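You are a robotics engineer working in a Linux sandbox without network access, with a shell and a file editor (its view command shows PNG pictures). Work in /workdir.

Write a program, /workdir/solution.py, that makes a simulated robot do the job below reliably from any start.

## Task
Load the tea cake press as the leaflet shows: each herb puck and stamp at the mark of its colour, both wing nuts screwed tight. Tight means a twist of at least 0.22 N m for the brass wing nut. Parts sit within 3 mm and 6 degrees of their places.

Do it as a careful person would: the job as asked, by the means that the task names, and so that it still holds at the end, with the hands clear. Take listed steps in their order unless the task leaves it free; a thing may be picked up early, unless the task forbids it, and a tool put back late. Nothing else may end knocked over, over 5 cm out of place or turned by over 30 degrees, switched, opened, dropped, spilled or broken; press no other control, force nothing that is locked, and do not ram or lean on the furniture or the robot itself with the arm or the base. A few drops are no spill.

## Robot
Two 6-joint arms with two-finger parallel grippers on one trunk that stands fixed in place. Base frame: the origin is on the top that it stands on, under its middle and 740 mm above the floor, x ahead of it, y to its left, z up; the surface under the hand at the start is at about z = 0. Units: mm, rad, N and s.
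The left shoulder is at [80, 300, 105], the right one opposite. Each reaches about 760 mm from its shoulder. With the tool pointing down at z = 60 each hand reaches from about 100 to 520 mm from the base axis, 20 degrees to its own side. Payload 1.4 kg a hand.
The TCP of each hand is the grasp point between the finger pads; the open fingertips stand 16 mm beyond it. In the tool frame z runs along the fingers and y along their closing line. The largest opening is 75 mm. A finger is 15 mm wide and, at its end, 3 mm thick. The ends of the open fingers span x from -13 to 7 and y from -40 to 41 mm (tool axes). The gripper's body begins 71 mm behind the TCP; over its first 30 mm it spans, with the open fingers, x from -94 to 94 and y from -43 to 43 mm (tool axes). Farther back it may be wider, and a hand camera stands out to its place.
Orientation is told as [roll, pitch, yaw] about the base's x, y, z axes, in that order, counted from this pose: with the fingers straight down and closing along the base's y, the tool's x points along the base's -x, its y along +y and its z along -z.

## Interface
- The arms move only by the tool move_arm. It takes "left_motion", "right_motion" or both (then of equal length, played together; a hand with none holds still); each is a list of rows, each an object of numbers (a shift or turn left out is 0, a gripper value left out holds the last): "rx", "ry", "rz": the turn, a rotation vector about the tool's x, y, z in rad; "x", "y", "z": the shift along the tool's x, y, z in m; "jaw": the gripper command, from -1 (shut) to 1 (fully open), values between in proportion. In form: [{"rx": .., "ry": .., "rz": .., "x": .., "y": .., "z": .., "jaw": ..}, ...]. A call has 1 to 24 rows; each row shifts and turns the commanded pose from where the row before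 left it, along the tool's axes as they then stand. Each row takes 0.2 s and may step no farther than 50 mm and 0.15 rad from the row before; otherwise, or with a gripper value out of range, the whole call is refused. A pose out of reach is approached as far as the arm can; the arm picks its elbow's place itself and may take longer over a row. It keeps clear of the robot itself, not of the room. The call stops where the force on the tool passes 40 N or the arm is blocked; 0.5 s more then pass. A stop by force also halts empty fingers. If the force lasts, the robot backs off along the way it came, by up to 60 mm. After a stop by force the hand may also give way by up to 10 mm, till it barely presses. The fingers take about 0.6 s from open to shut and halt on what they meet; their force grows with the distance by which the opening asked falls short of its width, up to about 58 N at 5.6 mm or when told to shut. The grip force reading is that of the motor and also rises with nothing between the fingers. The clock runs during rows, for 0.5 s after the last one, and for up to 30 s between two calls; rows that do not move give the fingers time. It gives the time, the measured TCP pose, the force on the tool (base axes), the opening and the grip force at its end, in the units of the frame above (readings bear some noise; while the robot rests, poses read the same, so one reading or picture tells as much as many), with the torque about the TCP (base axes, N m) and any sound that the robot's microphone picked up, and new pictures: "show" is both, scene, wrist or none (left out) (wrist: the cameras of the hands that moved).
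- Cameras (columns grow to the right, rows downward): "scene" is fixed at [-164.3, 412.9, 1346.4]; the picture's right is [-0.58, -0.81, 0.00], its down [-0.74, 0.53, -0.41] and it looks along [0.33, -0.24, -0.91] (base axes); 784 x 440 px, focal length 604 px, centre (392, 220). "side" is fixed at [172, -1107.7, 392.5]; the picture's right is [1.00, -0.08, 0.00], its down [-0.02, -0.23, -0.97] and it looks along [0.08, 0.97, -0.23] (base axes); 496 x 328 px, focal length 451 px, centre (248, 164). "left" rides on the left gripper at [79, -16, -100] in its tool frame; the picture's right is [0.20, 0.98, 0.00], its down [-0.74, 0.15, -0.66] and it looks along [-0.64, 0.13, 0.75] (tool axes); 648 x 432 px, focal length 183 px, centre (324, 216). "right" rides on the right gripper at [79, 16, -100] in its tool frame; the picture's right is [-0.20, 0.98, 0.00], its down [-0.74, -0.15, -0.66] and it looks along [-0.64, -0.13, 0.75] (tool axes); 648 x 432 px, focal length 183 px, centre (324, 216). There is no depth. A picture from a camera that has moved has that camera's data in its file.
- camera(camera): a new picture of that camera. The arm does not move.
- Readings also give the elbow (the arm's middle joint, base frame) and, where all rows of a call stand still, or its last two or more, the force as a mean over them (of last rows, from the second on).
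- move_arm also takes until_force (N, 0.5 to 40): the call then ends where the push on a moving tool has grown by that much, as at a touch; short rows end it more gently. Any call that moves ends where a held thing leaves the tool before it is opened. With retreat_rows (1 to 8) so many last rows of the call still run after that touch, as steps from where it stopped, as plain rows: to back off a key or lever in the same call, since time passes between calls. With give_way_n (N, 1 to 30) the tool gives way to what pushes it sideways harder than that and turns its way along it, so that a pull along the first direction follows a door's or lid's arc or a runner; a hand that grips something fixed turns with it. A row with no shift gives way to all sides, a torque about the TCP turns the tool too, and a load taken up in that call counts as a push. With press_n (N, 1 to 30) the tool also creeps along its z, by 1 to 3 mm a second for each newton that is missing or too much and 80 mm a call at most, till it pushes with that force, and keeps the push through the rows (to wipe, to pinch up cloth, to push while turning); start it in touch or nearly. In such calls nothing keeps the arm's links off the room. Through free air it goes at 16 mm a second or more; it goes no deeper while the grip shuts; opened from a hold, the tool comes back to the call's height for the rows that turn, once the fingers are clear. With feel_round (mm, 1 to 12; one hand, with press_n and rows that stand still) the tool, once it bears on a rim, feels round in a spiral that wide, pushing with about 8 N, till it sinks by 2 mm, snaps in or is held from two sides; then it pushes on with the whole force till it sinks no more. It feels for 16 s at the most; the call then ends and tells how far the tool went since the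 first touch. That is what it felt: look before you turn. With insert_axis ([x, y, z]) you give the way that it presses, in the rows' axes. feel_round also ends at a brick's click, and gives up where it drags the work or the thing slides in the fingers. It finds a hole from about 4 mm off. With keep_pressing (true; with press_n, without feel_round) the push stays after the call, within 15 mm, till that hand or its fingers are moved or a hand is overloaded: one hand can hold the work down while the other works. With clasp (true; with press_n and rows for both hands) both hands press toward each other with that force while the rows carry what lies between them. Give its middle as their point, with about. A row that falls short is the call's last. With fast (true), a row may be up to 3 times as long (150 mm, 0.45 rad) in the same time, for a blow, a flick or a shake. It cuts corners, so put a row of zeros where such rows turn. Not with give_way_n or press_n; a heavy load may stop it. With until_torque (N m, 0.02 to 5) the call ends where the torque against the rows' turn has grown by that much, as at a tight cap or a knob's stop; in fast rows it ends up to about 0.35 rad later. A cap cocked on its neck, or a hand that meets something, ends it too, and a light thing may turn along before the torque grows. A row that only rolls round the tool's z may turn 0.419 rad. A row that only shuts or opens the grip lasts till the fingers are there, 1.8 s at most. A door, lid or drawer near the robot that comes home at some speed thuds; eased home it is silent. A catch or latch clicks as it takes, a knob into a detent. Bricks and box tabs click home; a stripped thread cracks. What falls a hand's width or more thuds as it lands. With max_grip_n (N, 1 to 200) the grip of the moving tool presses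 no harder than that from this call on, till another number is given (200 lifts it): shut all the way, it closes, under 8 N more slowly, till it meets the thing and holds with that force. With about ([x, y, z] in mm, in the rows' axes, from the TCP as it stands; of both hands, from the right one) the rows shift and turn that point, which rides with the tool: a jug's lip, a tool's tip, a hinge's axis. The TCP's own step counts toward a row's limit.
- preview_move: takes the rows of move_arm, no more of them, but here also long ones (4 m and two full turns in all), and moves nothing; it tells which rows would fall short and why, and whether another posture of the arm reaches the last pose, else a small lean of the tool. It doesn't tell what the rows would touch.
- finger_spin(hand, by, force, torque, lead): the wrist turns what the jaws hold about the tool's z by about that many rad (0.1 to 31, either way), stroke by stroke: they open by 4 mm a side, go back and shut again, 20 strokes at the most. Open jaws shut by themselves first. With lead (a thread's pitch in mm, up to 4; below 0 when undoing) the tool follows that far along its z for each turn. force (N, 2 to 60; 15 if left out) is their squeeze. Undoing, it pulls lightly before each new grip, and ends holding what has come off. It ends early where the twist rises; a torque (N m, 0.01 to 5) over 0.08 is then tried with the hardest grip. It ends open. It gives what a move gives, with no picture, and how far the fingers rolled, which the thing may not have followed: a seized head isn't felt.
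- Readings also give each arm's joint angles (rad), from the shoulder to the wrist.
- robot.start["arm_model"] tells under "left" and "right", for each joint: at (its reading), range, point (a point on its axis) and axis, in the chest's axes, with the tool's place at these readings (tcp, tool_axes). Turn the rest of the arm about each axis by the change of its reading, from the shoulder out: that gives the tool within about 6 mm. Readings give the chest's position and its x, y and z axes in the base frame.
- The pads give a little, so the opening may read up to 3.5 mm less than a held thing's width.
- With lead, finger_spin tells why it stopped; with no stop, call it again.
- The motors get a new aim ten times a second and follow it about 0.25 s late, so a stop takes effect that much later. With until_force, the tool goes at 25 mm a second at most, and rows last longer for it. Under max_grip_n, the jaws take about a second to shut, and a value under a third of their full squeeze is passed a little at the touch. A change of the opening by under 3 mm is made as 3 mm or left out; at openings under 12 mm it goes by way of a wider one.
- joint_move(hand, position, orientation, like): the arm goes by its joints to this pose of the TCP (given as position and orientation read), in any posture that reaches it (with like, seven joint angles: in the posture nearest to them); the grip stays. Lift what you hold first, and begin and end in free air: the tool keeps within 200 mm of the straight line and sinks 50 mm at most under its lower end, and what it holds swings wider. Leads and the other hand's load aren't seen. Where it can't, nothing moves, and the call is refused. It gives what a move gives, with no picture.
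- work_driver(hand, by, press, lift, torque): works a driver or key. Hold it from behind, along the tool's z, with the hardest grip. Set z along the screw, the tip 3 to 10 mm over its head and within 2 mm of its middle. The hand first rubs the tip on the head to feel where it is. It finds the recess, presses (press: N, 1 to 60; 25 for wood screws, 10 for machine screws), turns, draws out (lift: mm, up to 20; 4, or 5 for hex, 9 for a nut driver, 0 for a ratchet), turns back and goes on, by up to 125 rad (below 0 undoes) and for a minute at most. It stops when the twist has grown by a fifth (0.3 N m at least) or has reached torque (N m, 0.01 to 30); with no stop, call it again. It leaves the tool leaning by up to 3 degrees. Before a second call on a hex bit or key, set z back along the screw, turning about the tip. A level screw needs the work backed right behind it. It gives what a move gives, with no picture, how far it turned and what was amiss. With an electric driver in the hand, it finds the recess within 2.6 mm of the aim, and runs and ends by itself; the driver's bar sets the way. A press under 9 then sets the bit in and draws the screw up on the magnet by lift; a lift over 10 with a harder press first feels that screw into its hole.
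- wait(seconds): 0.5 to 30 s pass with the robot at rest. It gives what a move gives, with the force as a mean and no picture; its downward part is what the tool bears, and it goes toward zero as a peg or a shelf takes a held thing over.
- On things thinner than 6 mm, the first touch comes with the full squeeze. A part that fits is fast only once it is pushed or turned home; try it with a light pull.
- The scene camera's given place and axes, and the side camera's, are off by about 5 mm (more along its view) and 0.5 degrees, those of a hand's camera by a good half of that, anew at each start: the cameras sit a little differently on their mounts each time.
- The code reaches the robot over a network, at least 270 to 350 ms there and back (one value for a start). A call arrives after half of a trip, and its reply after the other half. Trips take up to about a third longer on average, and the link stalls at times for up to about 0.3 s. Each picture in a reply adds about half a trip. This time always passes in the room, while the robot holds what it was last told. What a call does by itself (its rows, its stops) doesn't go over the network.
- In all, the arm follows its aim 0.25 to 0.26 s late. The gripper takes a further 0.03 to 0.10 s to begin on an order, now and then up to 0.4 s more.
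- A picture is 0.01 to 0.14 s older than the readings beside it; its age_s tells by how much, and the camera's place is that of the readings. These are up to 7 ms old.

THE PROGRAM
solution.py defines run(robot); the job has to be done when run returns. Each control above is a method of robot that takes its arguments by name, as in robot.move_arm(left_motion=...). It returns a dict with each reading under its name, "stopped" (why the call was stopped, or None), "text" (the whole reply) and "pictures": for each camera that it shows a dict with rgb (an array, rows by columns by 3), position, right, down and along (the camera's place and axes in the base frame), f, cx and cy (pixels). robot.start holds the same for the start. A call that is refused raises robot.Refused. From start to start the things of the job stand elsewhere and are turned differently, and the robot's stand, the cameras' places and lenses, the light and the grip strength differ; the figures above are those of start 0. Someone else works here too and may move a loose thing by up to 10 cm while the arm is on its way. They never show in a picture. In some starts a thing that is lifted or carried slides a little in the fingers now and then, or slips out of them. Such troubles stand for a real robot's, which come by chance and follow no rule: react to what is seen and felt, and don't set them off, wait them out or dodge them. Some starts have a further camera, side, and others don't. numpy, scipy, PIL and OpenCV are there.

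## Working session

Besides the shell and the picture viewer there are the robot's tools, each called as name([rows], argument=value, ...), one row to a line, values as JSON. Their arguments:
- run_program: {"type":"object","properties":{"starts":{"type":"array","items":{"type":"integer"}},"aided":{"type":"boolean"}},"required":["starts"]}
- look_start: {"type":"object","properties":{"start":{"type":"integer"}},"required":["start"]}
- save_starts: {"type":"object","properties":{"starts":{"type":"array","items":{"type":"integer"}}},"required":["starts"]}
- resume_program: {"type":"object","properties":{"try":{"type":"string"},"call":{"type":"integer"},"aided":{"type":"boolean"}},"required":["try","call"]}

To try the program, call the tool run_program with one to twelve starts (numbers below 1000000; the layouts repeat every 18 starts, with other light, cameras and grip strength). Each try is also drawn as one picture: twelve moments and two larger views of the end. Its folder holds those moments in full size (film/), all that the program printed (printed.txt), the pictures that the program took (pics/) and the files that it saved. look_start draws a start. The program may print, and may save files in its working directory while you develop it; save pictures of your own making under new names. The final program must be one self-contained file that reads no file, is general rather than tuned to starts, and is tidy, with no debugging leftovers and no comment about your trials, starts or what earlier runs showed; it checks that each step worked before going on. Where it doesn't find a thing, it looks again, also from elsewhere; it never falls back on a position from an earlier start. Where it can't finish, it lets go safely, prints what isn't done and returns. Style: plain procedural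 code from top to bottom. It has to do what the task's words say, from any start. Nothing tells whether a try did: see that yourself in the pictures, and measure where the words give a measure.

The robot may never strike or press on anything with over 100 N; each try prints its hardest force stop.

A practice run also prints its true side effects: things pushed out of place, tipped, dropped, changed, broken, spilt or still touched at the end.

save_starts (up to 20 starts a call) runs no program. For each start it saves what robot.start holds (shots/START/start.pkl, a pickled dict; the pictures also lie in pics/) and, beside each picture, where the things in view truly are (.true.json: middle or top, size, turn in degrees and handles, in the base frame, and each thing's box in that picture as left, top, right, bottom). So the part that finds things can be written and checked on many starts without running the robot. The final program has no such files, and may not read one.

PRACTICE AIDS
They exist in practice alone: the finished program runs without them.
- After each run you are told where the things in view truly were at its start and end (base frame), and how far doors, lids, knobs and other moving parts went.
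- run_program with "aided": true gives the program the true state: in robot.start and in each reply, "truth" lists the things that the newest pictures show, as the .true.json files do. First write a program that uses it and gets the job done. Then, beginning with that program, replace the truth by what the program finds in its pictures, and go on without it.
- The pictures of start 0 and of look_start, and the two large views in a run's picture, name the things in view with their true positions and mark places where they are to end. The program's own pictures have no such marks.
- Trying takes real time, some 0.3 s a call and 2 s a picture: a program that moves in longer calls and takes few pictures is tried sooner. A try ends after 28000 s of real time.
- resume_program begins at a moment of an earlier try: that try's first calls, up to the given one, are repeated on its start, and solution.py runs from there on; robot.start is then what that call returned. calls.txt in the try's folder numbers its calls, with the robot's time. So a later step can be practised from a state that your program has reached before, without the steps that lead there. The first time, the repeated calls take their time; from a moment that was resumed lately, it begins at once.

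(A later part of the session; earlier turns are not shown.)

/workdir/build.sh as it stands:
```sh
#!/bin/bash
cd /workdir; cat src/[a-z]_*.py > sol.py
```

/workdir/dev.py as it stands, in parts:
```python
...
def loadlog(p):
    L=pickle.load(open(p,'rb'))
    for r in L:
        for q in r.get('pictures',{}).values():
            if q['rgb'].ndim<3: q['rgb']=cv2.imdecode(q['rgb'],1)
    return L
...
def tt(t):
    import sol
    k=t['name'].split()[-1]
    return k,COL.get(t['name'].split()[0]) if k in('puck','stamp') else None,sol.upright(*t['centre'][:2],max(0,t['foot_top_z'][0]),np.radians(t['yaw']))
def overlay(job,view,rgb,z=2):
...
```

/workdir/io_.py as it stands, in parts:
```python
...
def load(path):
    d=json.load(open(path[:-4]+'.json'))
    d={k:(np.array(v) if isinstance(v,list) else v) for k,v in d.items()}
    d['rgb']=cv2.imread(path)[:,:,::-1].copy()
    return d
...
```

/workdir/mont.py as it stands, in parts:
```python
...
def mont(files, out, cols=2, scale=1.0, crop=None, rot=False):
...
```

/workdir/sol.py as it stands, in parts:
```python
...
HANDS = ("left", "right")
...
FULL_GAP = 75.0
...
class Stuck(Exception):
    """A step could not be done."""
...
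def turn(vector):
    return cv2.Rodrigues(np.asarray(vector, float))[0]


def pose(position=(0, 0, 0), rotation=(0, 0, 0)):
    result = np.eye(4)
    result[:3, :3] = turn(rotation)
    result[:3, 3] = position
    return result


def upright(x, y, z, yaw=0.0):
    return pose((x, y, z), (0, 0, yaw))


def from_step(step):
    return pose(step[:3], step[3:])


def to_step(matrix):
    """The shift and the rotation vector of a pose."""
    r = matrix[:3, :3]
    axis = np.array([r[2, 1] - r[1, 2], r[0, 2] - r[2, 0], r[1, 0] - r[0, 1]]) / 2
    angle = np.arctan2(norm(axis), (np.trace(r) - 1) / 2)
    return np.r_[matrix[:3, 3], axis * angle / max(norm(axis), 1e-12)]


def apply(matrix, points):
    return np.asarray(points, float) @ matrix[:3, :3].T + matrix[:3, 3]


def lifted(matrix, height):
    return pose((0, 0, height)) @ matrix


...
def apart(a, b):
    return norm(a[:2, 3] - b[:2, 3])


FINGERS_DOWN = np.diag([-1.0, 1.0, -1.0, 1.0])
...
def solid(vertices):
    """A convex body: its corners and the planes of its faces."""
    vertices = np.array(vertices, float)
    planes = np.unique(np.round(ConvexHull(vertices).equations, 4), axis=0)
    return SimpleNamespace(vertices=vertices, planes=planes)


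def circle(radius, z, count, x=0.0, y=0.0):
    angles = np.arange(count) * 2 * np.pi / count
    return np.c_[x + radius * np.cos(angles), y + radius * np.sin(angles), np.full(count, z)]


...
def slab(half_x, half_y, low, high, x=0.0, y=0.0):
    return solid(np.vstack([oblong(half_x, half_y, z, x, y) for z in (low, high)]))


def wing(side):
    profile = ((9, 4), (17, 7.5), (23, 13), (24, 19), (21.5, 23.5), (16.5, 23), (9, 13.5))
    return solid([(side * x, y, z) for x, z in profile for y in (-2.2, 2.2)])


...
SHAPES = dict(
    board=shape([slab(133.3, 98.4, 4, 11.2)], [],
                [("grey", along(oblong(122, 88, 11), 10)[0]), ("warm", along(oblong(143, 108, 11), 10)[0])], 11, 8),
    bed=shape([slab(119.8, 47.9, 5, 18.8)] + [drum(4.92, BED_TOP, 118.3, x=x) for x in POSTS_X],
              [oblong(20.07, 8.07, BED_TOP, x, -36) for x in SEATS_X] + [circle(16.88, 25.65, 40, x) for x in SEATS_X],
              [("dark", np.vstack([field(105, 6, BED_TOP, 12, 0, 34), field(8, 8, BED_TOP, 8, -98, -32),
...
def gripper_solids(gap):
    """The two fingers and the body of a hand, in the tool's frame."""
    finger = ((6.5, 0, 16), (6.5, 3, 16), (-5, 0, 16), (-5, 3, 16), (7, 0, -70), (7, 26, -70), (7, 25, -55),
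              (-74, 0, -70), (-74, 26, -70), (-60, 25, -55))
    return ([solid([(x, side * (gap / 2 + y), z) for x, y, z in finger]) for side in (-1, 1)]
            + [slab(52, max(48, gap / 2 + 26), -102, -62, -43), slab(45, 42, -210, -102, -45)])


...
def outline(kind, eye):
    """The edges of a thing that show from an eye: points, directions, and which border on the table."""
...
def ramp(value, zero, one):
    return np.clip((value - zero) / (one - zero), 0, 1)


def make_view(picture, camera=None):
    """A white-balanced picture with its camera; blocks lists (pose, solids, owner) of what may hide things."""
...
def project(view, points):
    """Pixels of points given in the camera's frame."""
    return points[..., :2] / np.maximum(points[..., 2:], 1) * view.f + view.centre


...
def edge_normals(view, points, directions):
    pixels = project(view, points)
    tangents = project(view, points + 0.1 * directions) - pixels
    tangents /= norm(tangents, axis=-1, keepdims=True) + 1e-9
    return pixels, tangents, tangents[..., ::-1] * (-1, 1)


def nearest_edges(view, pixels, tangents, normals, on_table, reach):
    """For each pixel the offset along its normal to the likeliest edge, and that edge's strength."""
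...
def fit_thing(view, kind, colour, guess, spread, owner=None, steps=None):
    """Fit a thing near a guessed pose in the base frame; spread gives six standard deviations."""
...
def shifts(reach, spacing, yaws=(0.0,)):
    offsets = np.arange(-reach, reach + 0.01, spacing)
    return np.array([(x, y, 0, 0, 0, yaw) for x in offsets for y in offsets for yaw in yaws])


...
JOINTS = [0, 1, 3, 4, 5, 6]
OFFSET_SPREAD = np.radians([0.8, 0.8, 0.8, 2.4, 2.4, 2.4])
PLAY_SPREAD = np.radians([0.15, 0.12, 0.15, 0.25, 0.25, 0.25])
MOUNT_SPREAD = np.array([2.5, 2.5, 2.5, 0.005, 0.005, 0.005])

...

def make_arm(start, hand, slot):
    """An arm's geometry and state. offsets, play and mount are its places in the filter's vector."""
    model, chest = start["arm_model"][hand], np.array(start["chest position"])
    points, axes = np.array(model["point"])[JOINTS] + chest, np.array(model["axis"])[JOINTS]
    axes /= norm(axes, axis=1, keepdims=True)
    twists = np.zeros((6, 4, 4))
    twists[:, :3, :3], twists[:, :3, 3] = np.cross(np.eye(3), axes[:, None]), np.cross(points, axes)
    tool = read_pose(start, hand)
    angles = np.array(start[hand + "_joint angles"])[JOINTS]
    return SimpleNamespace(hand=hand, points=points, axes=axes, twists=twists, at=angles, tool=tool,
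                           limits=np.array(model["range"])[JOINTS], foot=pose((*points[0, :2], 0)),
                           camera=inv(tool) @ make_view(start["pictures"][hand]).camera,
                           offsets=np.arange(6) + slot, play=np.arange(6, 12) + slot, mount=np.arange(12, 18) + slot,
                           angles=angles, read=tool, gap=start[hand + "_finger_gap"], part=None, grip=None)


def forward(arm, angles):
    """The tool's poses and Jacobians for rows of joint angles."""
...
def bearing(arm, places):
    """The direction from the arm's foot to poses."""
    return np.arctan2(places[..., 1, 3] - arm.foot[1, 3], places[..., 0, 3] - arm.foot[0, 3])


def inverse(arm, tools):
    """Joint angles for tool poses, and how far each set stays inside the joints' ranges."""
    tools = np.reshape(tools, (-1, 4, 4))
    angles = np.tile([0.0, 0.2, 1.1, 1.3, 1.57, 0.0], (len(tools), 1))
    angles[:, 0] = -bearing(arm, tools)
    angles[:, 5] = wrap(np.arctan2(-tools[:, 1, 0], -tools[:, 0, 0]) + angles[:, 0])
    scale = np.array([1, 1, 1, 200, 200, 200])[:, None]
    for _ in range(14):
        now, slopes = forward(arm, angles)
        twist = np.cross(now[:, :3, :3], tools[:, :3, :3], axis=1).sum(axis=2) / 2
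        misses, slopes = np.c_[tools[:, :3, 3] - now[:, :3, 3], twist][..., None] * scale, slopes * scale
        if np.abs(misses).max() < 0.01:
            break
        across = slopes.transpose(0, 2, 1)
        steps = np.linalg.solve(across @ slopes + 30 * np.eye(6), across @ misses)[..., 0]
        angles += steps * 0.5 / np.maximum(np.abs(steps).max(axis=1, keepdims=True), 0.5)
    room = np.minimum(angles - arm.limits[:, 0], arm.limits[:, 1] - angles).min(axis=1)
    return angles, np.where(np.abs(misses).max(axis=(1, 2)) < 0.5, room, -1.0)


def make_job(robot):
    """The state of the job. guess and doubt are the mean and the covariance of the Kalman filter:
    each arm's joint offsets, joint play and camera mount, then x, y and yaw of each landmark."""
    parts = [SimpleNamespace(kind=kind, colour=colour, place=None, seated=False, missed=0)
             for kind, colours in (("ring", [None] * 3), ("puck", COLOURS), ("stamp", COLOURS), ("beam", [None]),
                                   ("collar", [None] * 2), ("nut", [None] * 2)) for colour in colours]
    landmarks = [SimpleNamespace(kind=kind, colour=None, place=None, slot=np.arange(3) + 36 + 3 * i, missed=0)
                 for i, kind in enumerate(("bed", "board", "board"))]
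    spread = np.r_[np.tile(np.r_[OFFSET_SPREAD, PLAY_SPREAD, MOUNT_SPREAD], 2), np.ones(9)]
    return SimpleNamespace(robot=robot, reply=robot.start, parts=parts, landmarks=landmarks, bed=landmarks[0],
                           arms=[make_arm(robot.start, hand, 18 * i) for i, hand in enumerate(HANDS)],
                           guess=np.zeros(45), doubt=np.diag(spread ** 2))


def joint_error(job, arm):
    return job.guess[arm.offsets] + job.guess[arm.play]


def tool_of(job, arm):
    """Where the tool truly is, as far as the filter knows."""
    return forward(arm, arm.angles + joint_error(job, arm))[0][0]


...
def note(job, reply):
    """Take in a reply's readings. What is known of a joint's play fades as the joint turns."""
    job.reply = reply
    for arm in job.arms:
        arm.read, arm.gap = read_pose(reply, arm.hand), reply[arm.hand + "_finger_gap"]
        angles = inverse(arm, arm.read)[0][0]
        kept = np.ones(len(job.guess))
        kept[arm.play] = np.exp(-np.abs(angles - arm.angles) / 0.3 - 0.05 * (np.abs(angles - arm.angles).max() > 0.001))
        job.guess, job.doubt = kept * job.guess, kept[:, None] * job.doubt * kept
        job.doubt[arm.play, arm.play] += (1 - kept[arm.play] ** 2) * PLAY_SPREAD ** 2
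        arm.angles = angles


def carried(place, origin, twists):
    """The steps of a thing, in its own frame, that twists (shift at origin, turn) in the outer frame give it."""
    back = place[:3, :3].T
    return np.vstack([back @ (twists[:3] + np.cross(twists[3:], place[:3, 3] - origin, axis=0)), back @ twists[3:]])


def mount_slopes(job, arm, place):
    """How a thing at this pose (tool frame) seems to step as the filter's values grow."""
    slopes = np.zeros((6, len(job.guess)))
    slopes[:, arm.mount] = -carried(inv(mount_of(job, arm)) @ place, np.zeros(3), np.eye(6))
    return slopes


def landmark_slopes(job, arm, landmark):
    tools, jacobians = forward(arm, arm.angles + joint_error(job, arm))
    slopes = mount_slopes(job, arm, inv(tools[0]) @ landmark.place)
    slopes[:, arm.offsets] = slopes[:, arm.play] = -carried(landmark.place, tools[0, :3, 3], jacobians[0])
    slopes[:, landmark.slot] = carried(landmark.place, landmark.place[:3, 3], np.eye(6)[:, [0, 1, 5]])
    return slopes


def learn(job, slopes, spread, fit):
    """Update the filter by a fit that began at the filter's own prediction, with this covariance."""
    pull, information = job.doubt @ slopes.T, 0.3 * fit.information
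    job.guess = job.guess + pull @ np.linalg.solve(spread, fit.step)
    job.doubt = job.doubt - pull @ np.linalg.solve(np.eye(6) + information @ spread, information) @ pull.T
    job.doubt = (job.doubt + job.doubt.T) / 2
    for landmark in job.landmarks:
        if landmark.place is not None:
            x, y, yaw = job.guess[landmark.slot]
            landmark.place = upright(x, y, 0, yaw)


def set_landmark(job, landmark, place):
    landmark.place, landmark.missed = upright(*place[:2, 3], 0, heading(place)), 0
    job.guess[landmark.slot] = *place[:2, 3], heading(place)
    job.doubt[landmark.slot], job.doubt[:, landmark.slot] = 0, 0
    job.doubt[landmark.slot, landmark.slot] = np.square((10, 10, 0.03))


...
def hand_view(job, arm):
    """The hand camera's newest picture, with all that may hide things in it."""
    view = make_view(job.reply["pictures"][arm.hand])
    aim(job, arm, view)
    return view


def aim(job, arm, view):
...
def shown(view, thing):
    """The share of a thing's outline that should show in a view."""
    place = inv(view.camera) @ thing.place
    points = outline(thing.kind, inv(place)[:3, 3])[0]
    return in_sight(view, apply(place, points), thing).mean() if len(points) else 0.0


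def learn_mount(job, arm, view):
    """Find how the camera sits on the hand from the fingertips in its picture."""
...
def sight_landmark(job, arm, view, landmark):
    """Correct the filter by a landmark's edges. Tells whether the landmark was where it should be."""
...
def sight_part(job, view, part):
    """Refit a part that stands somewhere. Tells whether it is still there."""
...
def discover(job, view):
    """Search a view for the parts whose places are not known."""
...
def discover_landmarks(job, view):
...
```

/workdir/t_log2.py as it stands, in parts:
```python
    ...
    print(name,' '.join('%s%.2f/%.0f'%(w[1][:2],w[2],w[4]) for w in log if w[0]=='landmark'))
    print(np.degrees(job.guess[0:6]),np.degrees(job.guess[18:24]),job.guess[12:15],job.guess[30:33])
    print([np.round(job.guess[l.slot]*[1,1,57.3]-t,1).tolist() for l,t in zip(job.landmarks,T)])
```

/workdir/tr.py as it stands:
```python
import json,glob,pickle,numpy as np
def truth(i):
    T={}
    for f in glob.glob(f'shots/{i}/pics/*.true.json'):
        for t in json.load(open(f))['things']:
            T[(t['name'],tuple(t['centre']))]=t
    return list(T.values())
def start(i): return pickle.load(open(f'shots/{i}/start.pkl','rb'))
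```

```bash
cd /workdir; python - <<'EOF'
s=open('src/c_arms.py').read()
s=s.replace('''PLAY_SPREAD = np.radians([0.15, 0.12, 0.15, 0.25, 0.25, 0.25])
''','''PLAY_SPREAD = np.radians([0.25, 0.2, 0.25, 0.35, 0.3, 0.3])
STAND_SPREAD = np.array([9, 7, 4, 0.008, 0.008, 0.005])
''')
s=s.replace('''offsets, play and mount are its places in the filter's vector."""''','''offsets, play, stand and mount are its slots in the filter."""''')
s=s.replace('''offsets=np.arange(6) + slot, play=np.arange(6, 12) + slot, mount=np.arange(12, 18) + slot,
''','''offsets=slots[0], play=slots[1], stand=slots[2], mount=slots[3],
''').replace('def make_arm(start, hand, slot):','def make_arm(start, hand, slots):')
s=s.replace('''def inverse(arm, tools):
    """Joint angles for tool poses, and how far each set stays inside the joints' ranges."""''','''def inverse(arm, tools):
    """Joint angles for tool poses; a pose out of reach gives NaN."""''')
s=s.replace('''    room = np.minimum(angles - arm.limits[:, 0], arm.limits[:, 1] - angles).min(axis=1)
    return angles, np.where(np.abs(misses).max(axis=(1, 2)) < 0.5, room, -1.0)
''','''    return np.where(np.abs(misses).max(axis=1) < 0.5, angles, np.nan)
''')
s=s.replace("each arm's joint offsets, joint play and camera mount, then","each arm's joint offsets, joint play, stand and camera mount, then")
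s=s.replace("np.arange(3) + 36 + 3 * i","48 + 3 * i + np.arange(3)")
s=s.replace("np.r_[OFFSET_SPREAD, PLAY_SPREAD, MOUNT_SPREAD]","np.r_[OFFSET_SPREAD, PLAY_SPREAD, STAND_SPREAD, MOUNT_SPREAD]")
s=s.replace('''                           arms=[make_arm(robot.start, hand, 18 * i) for i, hand in enumerate(HANDS)],
                           guess=np.zeros(45), doubt''','''                           arms=[make_arm(robot.start, *each) for each in zip(HANDS, np.arange(48).reshape(2, 4, 6))],
                           guess=np.zeros(len(spread)), doubt''')
s=s.replace('''def tool_of(job, arm):
    """Where the tool truly is, as far as the filter knows."""
    return forward(arm, arm.angles + joint_error(job, arm))[0][0]
''','''def stand_of(job, arm):
    return arm.foot @ from_step(job.guess[arm.stand]) @ inv(arm.foot)


def tools_at(job, arm, angles):
    """Where the tool truly is at rows of joint readings, as far as the filter knows."""
    return stand_of(job, arm) @ forward(arm, angles + joint_error(job, arm))[0]


def tool_of(job, arm):
    return tools_at(job, arm, arm.angles)[0]


def angles_for(job, arm, tools):
    """The joint readings that put the tool at true poses, and how far they stay inside their ranges."""
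    angles = inverse(arm, inv(stand_of(job, arm)) @ tools) - joint_error(job, arm)
    return angles, np.nan_to_num(np.minimum(angles - arm.limits[:, 0], arm.limits[:, 1] - angles).min(axis=1), nan=-1)
''')
s=s.replace("angles = inverse(arm, arm.read)[0][0]","""angles = inverse(arm, arm.read)[0]
        if not norm(angles - np.array(reply[arm.hand + "_joint angles"])[JOINTS]) < 0.02:
            angles = np.array(reply[arm.hand + "_joint angles"])[JOINTS]""")
s=s.replace('''    slopes[:, landmark.slot] =''','''    slopes[:, arm.stand] = -carried(landmark.place, arm.foot[:3, 3], np.eye(6))
    slopes[:, landmark.slot] =''')
s=s.replace('''    slopes = mount_slopes(job, arm, inv(tools[0]) @ landmark.place)
    slopes[:, arm.offsets] = slopes[:, arm.play] = -carried(landmark.place, tools[0, :3, 3], jacobians[0])
''','''    place = inv(stand_of(job, arm)) @ landmark.place
    slopes = mount_slopes(job, arm, inv(tools[0]) @ place)
    slopes[:, arm.offsets] = slopes[:, arm.play] = -carried(place, tools[0, :3, 3], jacobians[0])
''')
old=s[s.index("    for landmark in job.landmarks:\n        if landmark.place is not None:\n            x, y, yaw"):s.index("def set_landmark")]
new='''    known = [landmark for landmark in job.landmarks if landmark.place is not None]
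    riders = [(part, min(known, key=lambda landmark: apart(landmark.place, part.place)))
              for part in job.parts if part.place is not None]
    for landmark in known:
        x, y, yaw = job.guess[landmark.slot]
        change = upright(x, y, 0, yaw) @ inv(landmark.place)
        for thing in [landmark] + [part for part, nearest in riders if nearest is landmark]:
            thing.place = change @ thing.place


'''
s=s.replace(old,new)
s=s.replace('''    """Update the filter by a fit that began at the filter's own prediction, with this covariance."""''','''    """Update the filter by a fit that began at its prediction. Parts move along with the nearest landmark."""''')
open('src/c_arms.py','w').write(s)
EOF
./build.sh; sed -i 's/job.guess\[18:24\]),job.guess\[12:15\],job.guess\[30:33\]/job.guess[24:30]),job.guess[12:15],job.guess[36:39]/' t_log2.py; python t_log2.py
cat > t_nut.py <<'EOF'
import sol
from sol import *
from dev import *
TR={'002_start0':[(353,119,-90),(302,434,-81),(300,-171,-86)],'004_start7':[(311,202,18),(309,467,-81),(318,-66,-98)],'004_start11':[(171,103,179),(251,371,-101),(237,-133,-98)],'004_start14':[(235,133,95),(270,452,-76),(248,-153,-88)]}
V=[]
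for name,T in TR.items():
    L=loadlog(f'runs/{name}/log.pkl'); job=make_job(SimpleNamespace(start=L[0]))
    for l,t in zip(job.landmarks,T):
        set_landmark(job,l,upright(t[0],t[1],0,np.radians(t[2]))); job.doubt[l.slot,l.slot]=np.square([1,1,.007])
    for i,r in enumerate(L):
        note(job,r); arm=job.arms[1]
        if 'right' not in r['pictures']: continue
        v=hand_view(job,arm)
        if i<1: learn_mount(job,arm,v); continue
        if not sight_landmark(job,arm,v,job.landmarks[2]): continue
        for t in r.get('truth',[]):
            k,c,p=tt(t)
            if k=='nut' and norm(p[:3,3]-v.camera[:3,3])<280 and shown(v,SimpleNamespace(kind='nut',place=p))>.95:
                f=fit_thing(v,'nut',None,p,(2.5,2.5,1.5,.05,.05,.1),steps=shifts(3,1))
                V.append((v,f.place,r['pictures']['right']['rgb'])); print(name,i,'%.2f %.2f'%(f.support,f.paint),end=' | ')
pickle.dump(V,open('v/nuts.pkl','wb'))
EOF
python t_nut.py
```

```text
002_start0 be0.92/2 bo0.95/2 be0.85/2 bo0.85/4 be0.84/7 bo0.58/1 bo0.96/7 bo0.95/2 bo0.87/3 be0.30/3 bo0.92/5 bo0.90/3 be0.86/18 bo0.87/15 be0.86/8 bo0.95/7 be0.92/3 bo0.99/2
[ 0.28  0.08  0.1  -2.09 -0.35  1.09] [-0.11  0.44  0.09  3.15 -1.39  0.6 ] [-6.34  2.26 -0.56] [15.17 -3.39 -3.58]
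[[-1.0, -0.8, -0.4], [0.3, 0.2, 0.3], [0.6, 0.6, -0.2]]
004_start7 bo0.99/7 bo0.97/1 bo0.98/3 bo0.92/1 be0.75/17 bo0.98/6 bo0.98/0 bo0.93/1 be0.77/15 bo0.94/1 bo0.91/6 bo0.96/1 bo0.95/1 bo0.96/1 bo0.91/2 bo0.99/0 be0.91/10 bo0.94/1 bo0.91/3 be0.88/5 bo0.88/2 be0.90/5 bo0.93/3 be0.93/6 bo0.60/4 bo0.66/3 be0.97/5 bo0.57/6 be0.96/3 bo0.89/11 bo0.72/1
[0.29 0.29 0.74 2.26 0.87 4.81] [-0.1   0.37 -0.24  1.51 -1.15 -0.92] [14.71  0.77  0.81] [ 6.23 -1.   -1.22]
[[-0.2, -0.5, -0.0], [0.4, -1.0, 0.2], [-0.5, 1.5, 0.4]]
004_start11 bo0.98/1 bo0.98/3 bo0.99/1 bo0.93/2 be0.93/9 bo0.97/1 bo0.99/5 bo0.98/3 be0.80/17 bo0.91/5 bo0.82/19 bo0.93/0 be0.82/11 bo0.93/6 be0.82/7 bo0.91/2 be0.78/9 bo0.95/6 bo0.99/7 be0.83/5 bo0.91/13 bo0.88/5 bo0.95/1 be0.83/11 bo0.87/1 be0.95/4 bo0.74/1 bo0.69/6 be0.92/2 bo0.49/17 bo0.77/11 be0.96/7 bo0.71/7
[ 0.43  0.53  0.38 -0.19  1.24 -0.97] [ 0.23  0.38  0.58  0.23 -0.19  0.99] [ 1.69 -2.83  0.85] [ 6.61  0.89 -1.22]
[[0.2, 0.3, -0.4], [-0.2, -2.1, 0.2], [-0.2, 1.9, 0.2]]
004_start14 bo0.94/4 bo0.91/2 bo0.88/0 bo0.92/0 bo0.98/2 bo0.89/2 bo0.96/1 bo0.90/1 bo0.85/0 bo0.98/3 bo0.95/6 bo0.96/5 bo0.92/0 bo0.97/1 be0.91/6 bo0.95/7 bo0.99/2 bo0.94/2 be0.83/12 bo0.88/3 be0.95/9 bo0.83/7 be0.94/2 bo0.43/0 be0.97/2 bo0.81/4
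[-0.56  0.13 -0.02 -2.9  -2.33  1.72] [0.28 0.03 0.57 2.97 1.37 1.19] [-11.18   2.35   2.06] [15.97  0.83 -1.2 ]
[[0.2, -0.8, -0.0], [-0.1, -0.8, -0.0], [-0.2, 1.6, -0.4]]
002_start0 42 0.83 1.00 | 002_start0 43 0.86 1.00 | 002_start0 44 0.80 1.00 | 002_start0 44 0.83 0.91 | 004_start7 13 0.91 1.00 | 004_start7 14 0.90 1.00 | 004_start7 14 0.92 1.00 | 004_start7 15 0.87 1.00 | 004_start7 15 0.85 0.99 | 004_start7 16 0.87 1.00 | 004_start7 17 0.85 1.00 | 004_start7 19 0.83 1.00 | 004_start7 19 0.86 1.00 | 004_start7 20 0.87 1.00 | 004_start7 20 0.84 1.00 | 004_start7 21 0.83 1.00 | 004_start11 14 0.86 0.98 | 004_start11 15 0.81 1.00 | 004_start11 16 0.74 0.88 | 004_start11 17 0.87 0.76 | 004_start11 18 0.90 0.78 | 004_start11 19 0.80 1.00 | 004_start11 20 0.80 1.00 | 004_start11 21 0.74 1.00 | 004_start14 13 0.90 1.00 | 004_start14 14 0.91 1.00 | 004_start14 15 0.80 1.00 | 004_start14 15 0.88 1.00 | 004_start14 16 0.94 1.00 | 004_start14 17 0.83 1.00 | 004_start14 18 0.88 1.00 | 004_start14 19 0.88 1.00 | 004_start14 20 0.80 1.00 | 004_start14 21 0.83 1.00 | 
```

```bash
cd /workdir; cat > t_nut2.py <<'EOF'
import sol,mont
from sol import *
from dev import *
V=pickle.load(open('v/nuts.pkl','rb'))
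def setm(p):
    W=[solid([(s*x,y,z) for x,z in p[1:].reshape(-1,2) for y in (-p[0],p[0])]) for s in(-1,1)]
    SHAPES['nut'].solids[1:]=W
def score(p,refit=False):
    setm(p); tot=0
    for i,(v,pl,rgb) in enumerate(V):
        if refit:
            f=fit_thing(v,'nut',None,pl,(1,1,1,.02,.02,.05)); V[i]=(v,f.place,rgb); tot+=f.support; continue
        P=inv(v.camera)@pl; pts,d,ot=outline('nut',inv(P)[:3,3]); m=np.abs(pts[:,0])>11
        px,t,n=edge_normals(v,apply(P,pts[m]),d[m]@P[:3,:3].T); o,st=nearest_edges(v,px,t,n,ot[m],2.5)
        tot+=np.mean(ramp(st,.04,.16)/(1+(o/.5)**2))
    return tot/len(V)
p=np.r_[2.2,np.ravel(((9, 4), (17, 7.5), (23, 13), (24, 19), (21.5, 23.5), (16.5, 23), (9, 13.5)))]
SHAPES['nut'].spacing=1
for rnd,st in enumerate((1.5,1,1,.5,.5,.25)):
    print(score(p,True),p); b=score(p)
    for k in range(len(p)):
        if k in (1,13): continue
        for d in (st,-st):
            while True:
                q=p.copy(); q[k]+=d*(.2 if k==0 else 1); s=score(q)
                if s>b+3e-4: p,b=q,s
                else: break
print(score(p,True),p)
ims=[];SHAPES['nut'].spacing=2
for v,pl,rgb in sorted(V,key=lambda x:norm(x[1][:3,3]-x[0].camera[:3,3]))[1:30:3]:
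    im=overlay(SimpleNamespace(parts=[SimpleNamespace(kind='nut',place=pl)],landmarks=[]),v,rgb,4)
    u=(project(v,apply(inv(v.camera)@pl,[0,0,13]))*4).astype(int); im=cv2.copyMakeBorder(im,150,150,150,150,0); ims.append(im[u[1]:u[1]+300,u[0]:u[0]+300])
mont.mont(ims,'v/m.png',5)
EOF
python t_nut2.py
```

```text
0.849402865703842 [ 2.2  9.   4.  17.   7.5 23.  13.  24.  19.  21.5 23.5 16.5 23.   9.  13.5]
0.8772074297552075 [ 2.2  9.   2.5 18.5  7.5 23.  13.  24.  22.  18.5 23.5 16.5 23.   9.  15. ]
0.8785738966011181 [ 2.2  9.   1.5 18.5  7.5 23.  13.  24.  22.  19.5 23.5 16.5 23.   9.  15. ]
0.8787418460368135 [ 2.2  9.   1.5 18.5  7.5 23.  13.  24.  22.  19.5 23.5 16.5 23.   9.  15. ]
0.8773117839939261 [ 2.2  9.   1.5 19.   7.5 23.  13.  24.  22.  19.5 23.5 16.5 23.   9.  15. ]
0.8777463671584118 [ 2.2  9.   1.5 19.   7.5 23.  13.  24.  22.  19.  23.5 16.5 23.   9.  15. ]
0.8799038130044969 [ 2.2   9.    1.75 19.    7.5  23.25 13.5  24.   22.   19.   23.5  16.5  23.    9.   15.  ]
```

View /workdir/v/m.png

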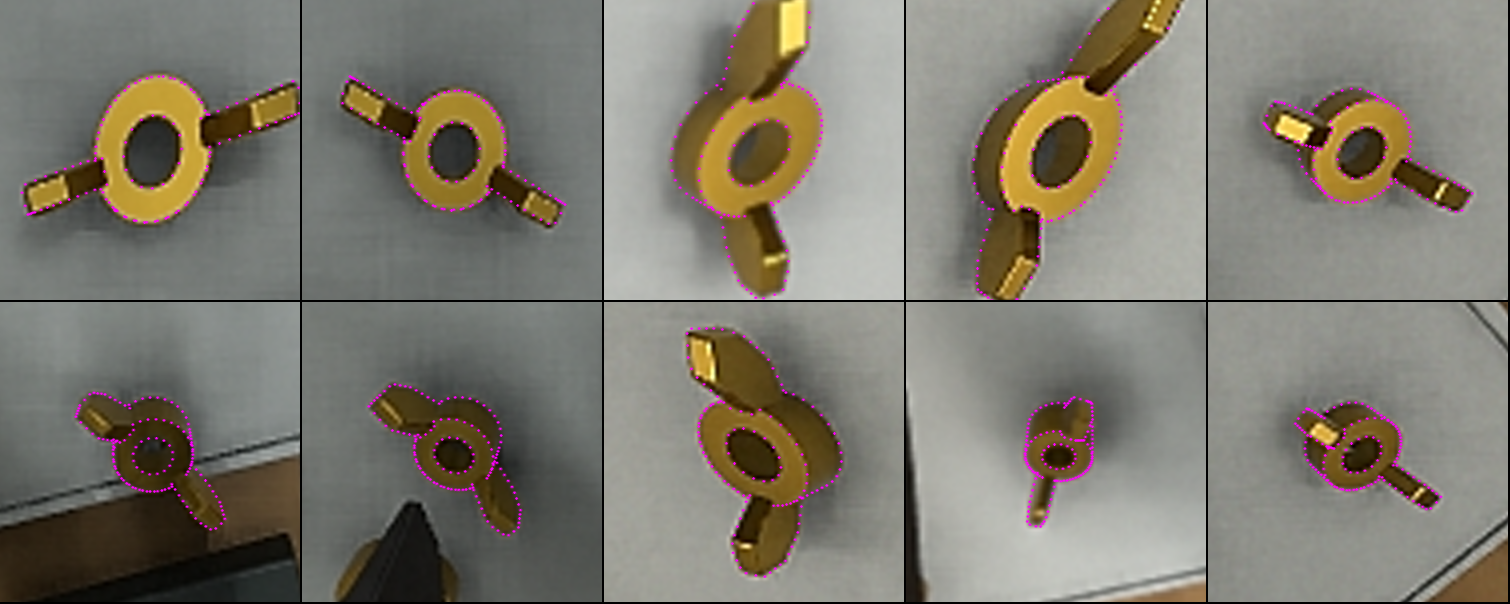

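```bash
cd /workdir; sed -i 's/profile = ((9, 4), (17, 7.5), (23, 13), (24, 19), (21.5, 23.5), (16.5, 23), (9, 13.5))/profile = ((9, 2), (19, 7.5), (23.2, 13.5), (24, 22), (19, 23.5), (16.5, 23), (9, 14.5))/' src/a_base.py
cat > src/e_move.py <<'EOF'


# ---------------------------------------------------------------- moving

HIGH, LOW = 170.0, 105.0
HAND_CAMERA = slab(45, 45, -165, -78, 65)
FIXTURES = np.vstack([circle(radius, z, 24, x, y) for x, y, radius, top in ((0, 0, 65, 330), (60, 300, 55, 150), (60, -300, 55, 150))
                      for z in range(0, top, 25)])


def obstacles(job, ignore=()):
    """Points on everything that stands in the work area."""
    held = [arm.part for arm in job.arms]
    return np.vstack([FIXTURES] + [apply(thing.place, SHAPES[thing.kind].hull) for thing in job.parts + [job.bed]
                                   if thing.place is not None and not any(thing is other for other in [*held, *ignore])])


def distance_to(solids, places, points):
    """For each pose of the solids, about how far they stay from the points."""
    nearest = np.full(len(places), 60.0)
    for i, place in enumerate(places):
        local = apply(inv(place), points[np.abs(points[:, :2] - place[:2, 3]).max(axis=1) < 170])
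        for body in solids:
            nearest[i] = (local @ body.planes[:, :3].T + body.planes[:, 3]).max(axis=1).min(initial=nearest[i])
    return nearest


def clearance(tools, gap, points):
    return distance_to(gripper_solids(round(gap)) + [HAND_CAMERA], tools, points)


def front_edge(job):
    """The leaflet stands behind the bed and the boards; this is the x up to which the table is free."""
    return max(apply(landmark.place, SHAPES[landmark.kind].hull)[:, 0].max()
               for landmark in job.landmarks if landmark.place is not None)


def overhang(job, tools):
    """How far the hand reaches past the plane in which the leaflet may lean."""
    corners = np.vstack([body.vertices for body in gripper_solids(50) + [HAND_CAMERA]])
    points = corners @ tools[:, :3, :3].transpose(0, 2, 1) + tools[:, None, :3, 3]
    return (points[..., 0] - 0.3 * points[..., 2]).max(axis=1) - front_edge(job) - 20


def leaned(job, arm, tools):
    """Joint readings for the poses, each leaned outward as little as it takes to be in reach."""
    tools = np.reshape(tools, (-1, 4, 4))
    result = np.full((len(tools), 6), np.nan)
    for lean in np.arange(0, 0.9, 0.04):
        open_ones = np.flatnonzero(np.isnan(result[:, 0]))
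        if len(open_ones) == 0:
            return result
        tries = tools[open_ones].copy()
        for tool, direction in zip(tries, bearing(arm, tries)):
            tool[:3, :3] = turn(lean * np.array([np.sin(direction), -np.cos(direction), 0])) @ tool[:3, :3]
        angles, room = angles_for(job, arm, tries)
        result[open_ones[room > 0.015]] = angles[room > 0.015]
    raise Stuck(f"the {arm.hand} arm cannot reach there")


def rows_through(arm, waypoints, stride):
    """Rows that take the arm from where it is through joint readings."""
    rows, before, start = [], arm.read, arm.angles
    for end in waypoints:
        samples = forward(arm, np.linspace(start, end, 7))[0]
        steps = np.array([to_step(inv(a) @ b) for a, b in zip(samples, samples[1:])])
        count = int(6 * max(norm(steps[:, :3], axis=1).max() / stride, norm(steps[:, 3:], axis=1).max() / 0.14)) + 1
        for after in forward(arm, np.linspace(start, end, count + 1)[1:])[0]:
            step = to_step(inv(before) @ after) / (1000, 1000, 1000, 1, 1, 1)
            rows.append(dict(zip(("x", "y", "z", "rx", "ry", "rz"), step.tolist())))
            before = after
        start = end
    return rows


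def play(job, arm, rows, picture=False, **options):
    """Send rows to an arm. Tells why the arm stopped early, if it did."""
    rows = rows + [{}] * picture
    while rows:
        batch, rows = rows[:24], rows[24:]
        show = "wrist" if picture and not rows else "none"
        note(job, job.robot.move_arm(**{arm.hand + "_motion": batch}, show=show, **options))
        if job.reply["stopped"]:
            return job.reply["stopped"]
    return None


def jaw(gap):
    return dict(jaw=float(np.clip(2 * gap / FULL_GAP - 1, -1, 1)))


def line(a, b, spacing=30.0):
    """Poses along the straight way from a to b."""
    step = to_step(inv(a) @ b)
    count = int(max(norm(step[:3]) / spacing, norm(step[3:]) / 0.25)) + 1
    return np.array([a @ from_step(step * (i + 1) / count) for i in range(count)])


def move(job, arm, goal, picture=False, stride=40.0, **options):
    """Go straight to a true pose."""
    rows = rows_through(arm, leaned(job, arm, line(tool_of(job, arm), goal)), stride)
    return play(job, arm, rows, picture, **options)


def crossing(job, arm, start, end, height):
    """Joint readings that swing the hand from over one pose to over another."""
    ends = leaned(job, arm, [lifted(tool, max(height - tool[2, 3], 0)) for tool in (start, end)])
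    tools = tools_at(job, arm, np.linspace(*ends, int(np.abs(ends[1] - ends[0]).max() / 0.2) + 2))
    tools[:, 2, 3] = np.linspace(tools[0, 2, 3], tools[-1, 2, 3], len(tools))
    return leaned(job, arm, tools)


def travel(job, arm, goal, picture=False, gap=None):
    """Rise, swing over at the lowest height that clears everything, and come down to a true pose."""
    start, points = tool_of(job, arm), obstacles(job)
    for height in np.linspace(LOW, HIGH, 4) if job.bed.sighted else [HIGH]:
        over = crossing(job, arm, start, goal, height)
        tools = tools_at(job, arm, np.vstack([np.linspace(a, b, 4) for a, b in zip(over, over[1:])]))
        room = clearance(tools, max(arm.gap, gap or 0), points).min()
        if arm.part is not None:
            room = min(room, distance_to(SHAPES[arm.part.kind].solids, tools @ arm.grip, points).min())
        if room > 16:
            break
    rise = leaned(job, arm, line(start, lifted(start, max(height - start[2, 3], 0))))
    fall = leaned(job, arm, line(lifted(goal, max(height - goal[2, 3], 0)), goal))
    rows = rows_through(arm, rise, 30)
    rest = rows_through(arm, np.vstack([rise, over[1:], fall]), 30 if arm.part else 45)
    rows = rest
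    if gap is not None:
        rows[min(len(rows) - 1, len(rise) - 1)].update(jaw(gap))
    stopped = play(job, arm, rows, picture)
    if stopped:
        raise Stuck(f"the {arm.hand} arm was stopped on its way ({stopped})")


def facing(arm, x, y, z, twist=0.0):
    """The pose with the fingers down at a point, turned away from the arm's foot."""
    return upright(x, y, z, bearing(arm, pose((x, y, z))) + twist) @ FINGERS_DOWN


def park(job, arm):
    goal = facing(arm, 250, 1.15 * arm.foot[1, 3], HIGH)
    if apart(tool_of(job, arm), goal) > 30:
        travel(job, arm, goal)
EOF
python - <<'EOF'
s=open('/workdir/src/e_move.py').read()
s=s.replace('''    rows = rows_through(arm, rise, 30)
    rest = rows_through(arm, np.vstack([rise, over[1:], fall]), 30 if arm.part else 45)
    rows = rest
''','''    rows = rows_through(arm, np.vstack([rise, over[1:], fall]), 32 if arm.part else 45)
''').replace("rows[min(len(rows) - 1, len(rise) - 1)]","rows[len(rise) - 1]")
open('/workdir/src/e_move.py','w').write(s)
s=open('/workdir/src/c_arms.py').read()
s=s.replace("slot=48 + 3 * i + np.arange(3), missed=0)","slot=48 + 3 * i + np.arange(3), missed=0,\n                                 sighted=False)")
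open('/workdir/src/c_arms.py','w').write(s)
s=open('/workdir/src/d_look.py').read()
s=s.replace('''    learn(job, slopes, spread, fit)
    aim(job, arm, view)
    return True''','''    learn(job, slopes, spread, fit)
    aim(job, arm, view)
    landmark.sighted = True
    return True''')
s+='''

def observe(job, arm):
    """Take in the hand camera's newest picture: first the landmarks, then what the hand holds, then the parts."""
    view = hand_view(job, arm)
    tool = tool_of(job, arm)
    for landmark in sorted((each for each in job.landmarks if each.place is not None), key=lambda each: apart(each.place, tool)):
        if apart(landmark.place, tool) < 230 and shown(view, landmark) > 0.25:
            sight_landmark(job, arm, view, landmark)
    for part in job.parts:
        if part.place is not None and not part.seated and apart(part.place, tool) < 130 \\
                and all(each.part is not part for each in job.arms) and shown(view, part) > 0.6:
            part.missed += not sight_part(job, view, part)
    return view
'''
open('/workdir/src/d_look.py','w').write(s)
EOF
cat > src/f_survey.py <<'EOF'


# ---------------------------------------------------------------- the survey

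def nearest_arm(job, place):
    return min(job.arms, key=lambda arm: apart(arm.foot, place))


def look_from(job, arm, x, y, twist=0.0):
    """Look down on a point of the table from as high as the hand gets."""
    for other in job.arms:
        if other is not arm and np.hypot(*(tool_of(job, other)[:2, 3] - (x, y))) < 300:
            park(job, other)
    offset = np.array([x, y]) - arm.foot[:2, 3]
    spot = arm.foot[:2, 3] + offset * np.clip(norm(offset), 175, 340) / norm(offset)
    travel(job, arm, facing(arm, *spot, HIGH, twist), picture=True, gap=FULL_GAP)
    return observe(job, arm)


def find_landmarks(job):
    """Find the bed and the boards in the scene picture; move the arms if they are in the way."""
    discover_landmarks(job, make_view(job.reply["pictures"]["scene"]))
    for reach, swing in ((175, 0.0), (200, 1.1), (200, -0.5)):
        if all(landmark.place is not None for landmark in job.landmarks):
            return
        for arm in job.arms:
            x, y = arm.foot[:2, 3]
            discover_landmarks(job, look_from(job, arm, x + reach * np.cos(swing), y + reach * np.sin(swing) * np.sign(y)))
        discover_landmarks(job, make_view(job.robot.camera(camera="scene")["pictures"]["scene"]))
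    if job.bed.place is None:
        raise Stuck("the press bed was not found")


def survey(job):
    for arm in job.arms:
        learn_mount(job, arm, hand_view(job, arm))
    find_landmarks(job)
    for landmark in job.landmarks[::-1]:
        if landmark.place is not None:
            arm = nearest_arm(job, landmark.place)
            view = look_from(job, arm, *landmark.place[:2, 3])
            learn_mount(job, arm, view)
            discover(job, view)
EOF
cat > devrun.py <<'EOF'
import sys,os,pickle,time,traceback,copy,cv2,numpy as np
sys.path.insert(0,'/workdir')
import sol,dev
class Proxy:
    def __init__(s,robot,n0=0):
        s.r=robot; s.start=robot.start; s.Refused=robot.Refused; s.n=n0; s.log=[]; s.t=open('trace.txt','w'); s.pics=0; s.job=None; s.t0=time.time(); s.keep(robot.start,'start',{})
    def keep(s,r,name,k):
        r=dict(r); r['pictures']={c:dict(p,rgb=cv2.imencode('.png',p['rgb'])[1]) for c,p in r.get('pictures',{}).items()}; r['call']=(s.n,name,k); s.pics+=len(r['pictures'])
        if s.job is not None: r['job']=s.freeze()
        s.log.append(r)
    def freeze(s):
        j=copy.copy(s.job); j.robot=None; j.reply={k:v for k,v in j.reply.items() if k!='pictures'}; return pickle.dumps(j)
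    def trace(s,*w): s.t.write('%d '%s.n+' '.join(map(dev.fmt,w))+'\n'); s.t.flush()
    def __getattr__(s,name):
        f=getattr(s.r,name)
        def call(**k):
            r=f(**k); s.n+=1; s.keep(r,name,k)
            h='left' if 'left_motion' in k else 'right' if 'right_motion' in k else k.get('hand')
            if h and h+'_position' in r:
                s.trace('>',name,h,len(k.get(h+'_motion',[])),{a:b for a,b in k.items() if a not in(h+'_motion','show','hand')} or '',np.array(r[h+'_position']),'F',np.array(r[h+'_wrist_force']),'Mz',r[h+'_moment'][2],'gap',r[h+'_finger_gap'],r[h+'_grasp_force'],r['stopped'] or '',*[l for l in r['text'].split('\n') if 'reach' in l or 'ound' in l or 'eard' in l])
            return r
        return call
def main(robot,body):
    res=open('/workdir/resume.txt').read().split() if robot.start['clock']>0 else None
    p=Proxy(robot,int(res[1]) if res else 0); sol.trace=p.trace
    if res:
        L=pickle.load(open(f'/workdir/runs/{res[0]}/log.pkl','rb'))
        job=pickle.loads([r for r in L if r['call'][0]==p.n+1][0]['job']); job.robot=p; job.reply=robot.start; del L
    else: job=sol.make_job(p)
    p.job=job
    try: body(job)
    except Exception: traceback.print_exc(limit=-3,file=sys.stdout)
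    finally:
        p.log.append(dict(call=(p.n+1,'end',{}),job=p.freeze(),pictures={}))
        pickle.dump(p.log,open('log.pkl','wb')); print('calls',p.n,'pics',p.pics,'real %.0f s'%(time.time()-p.t0),'clock',job.reply.get('clock'))
EOF
cat > solution.py <<'EOF'
import sys
sys.path.insert(0,'/workdir')
import devrun,sol
from sol import *
def body(job):
    survey(job)
    print([(p.kind,p.colour) for p in job.parts if p.place is None])
    for b in job.landmarks[1:]:
        arm=nearest_arm(job,b.place)
        for dy in (-70,70):
            look_from(job,arm,b.place[0,3]-40,b.place[1,3]+dy)
def run(robot): devrun.main(robot,body)
EOF
./build.sh; python - <<'EOF'
import sys; sys.path.insert(0,'/workdir')
from sol import *
import tr,time
s=tr.start(3)
class R:
    start=s
    def move_arm(self,**k):
        print({a:(len(b) if isinstance(b,list) else b) for a,b in k.items()}); 
        for r in k.get('left_motion',k.get('right_motion')): print({a:round(b,3) for a,b in r.items()})
        raise SystemExit
job=make_job(R()); t=time.time(); survey(job)
EOF
```

```text
{'left_motion': 9, 'show': 'wrist'}
{'x': 0.0, 'y': -0.0, 'z': -0.019, 'rx': 0.0, 'ry': -0.04, 'rz': 0.0}
{'x': -0.001, 'y': -0.0, 'z': -0.019, 'rx': 0.0, 'ry': -0.04, 'rz': 0.0, 'jaw': 1.0}
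{'x': 0.018, 'y': 0.015, 'z': -0.002, 'rx': -0.004, 'ry': 0.013, 'rz': -0.045}
{'x': 0.018, 'y': 0.014, 'z': -0.001, 'rx': -0.003, 'ry': 0.013, 'rz': -0.045}
{'x': 0.018, 'y': 0.013, 'z': -0.001, 'rx': -0.003, 'ry': 0.013, 'rz': -0.045}
{'x': 0.019, 'y': 0.012, 'z': -0.0, 'rx': -0.002, 'ry': 0.013, 'rz': -0.045}
{'x': 0.038, 'y': 0.021, 'z': -0.001, 'rx': -0.003, 'ry': 0.027, 'rz': -0.09}
{'x': -0.0, 'y': -0.0, 'z': -0.0, 'rx': 0.0, 'ry': 0.0, 'rz': 0.0}
{}
```

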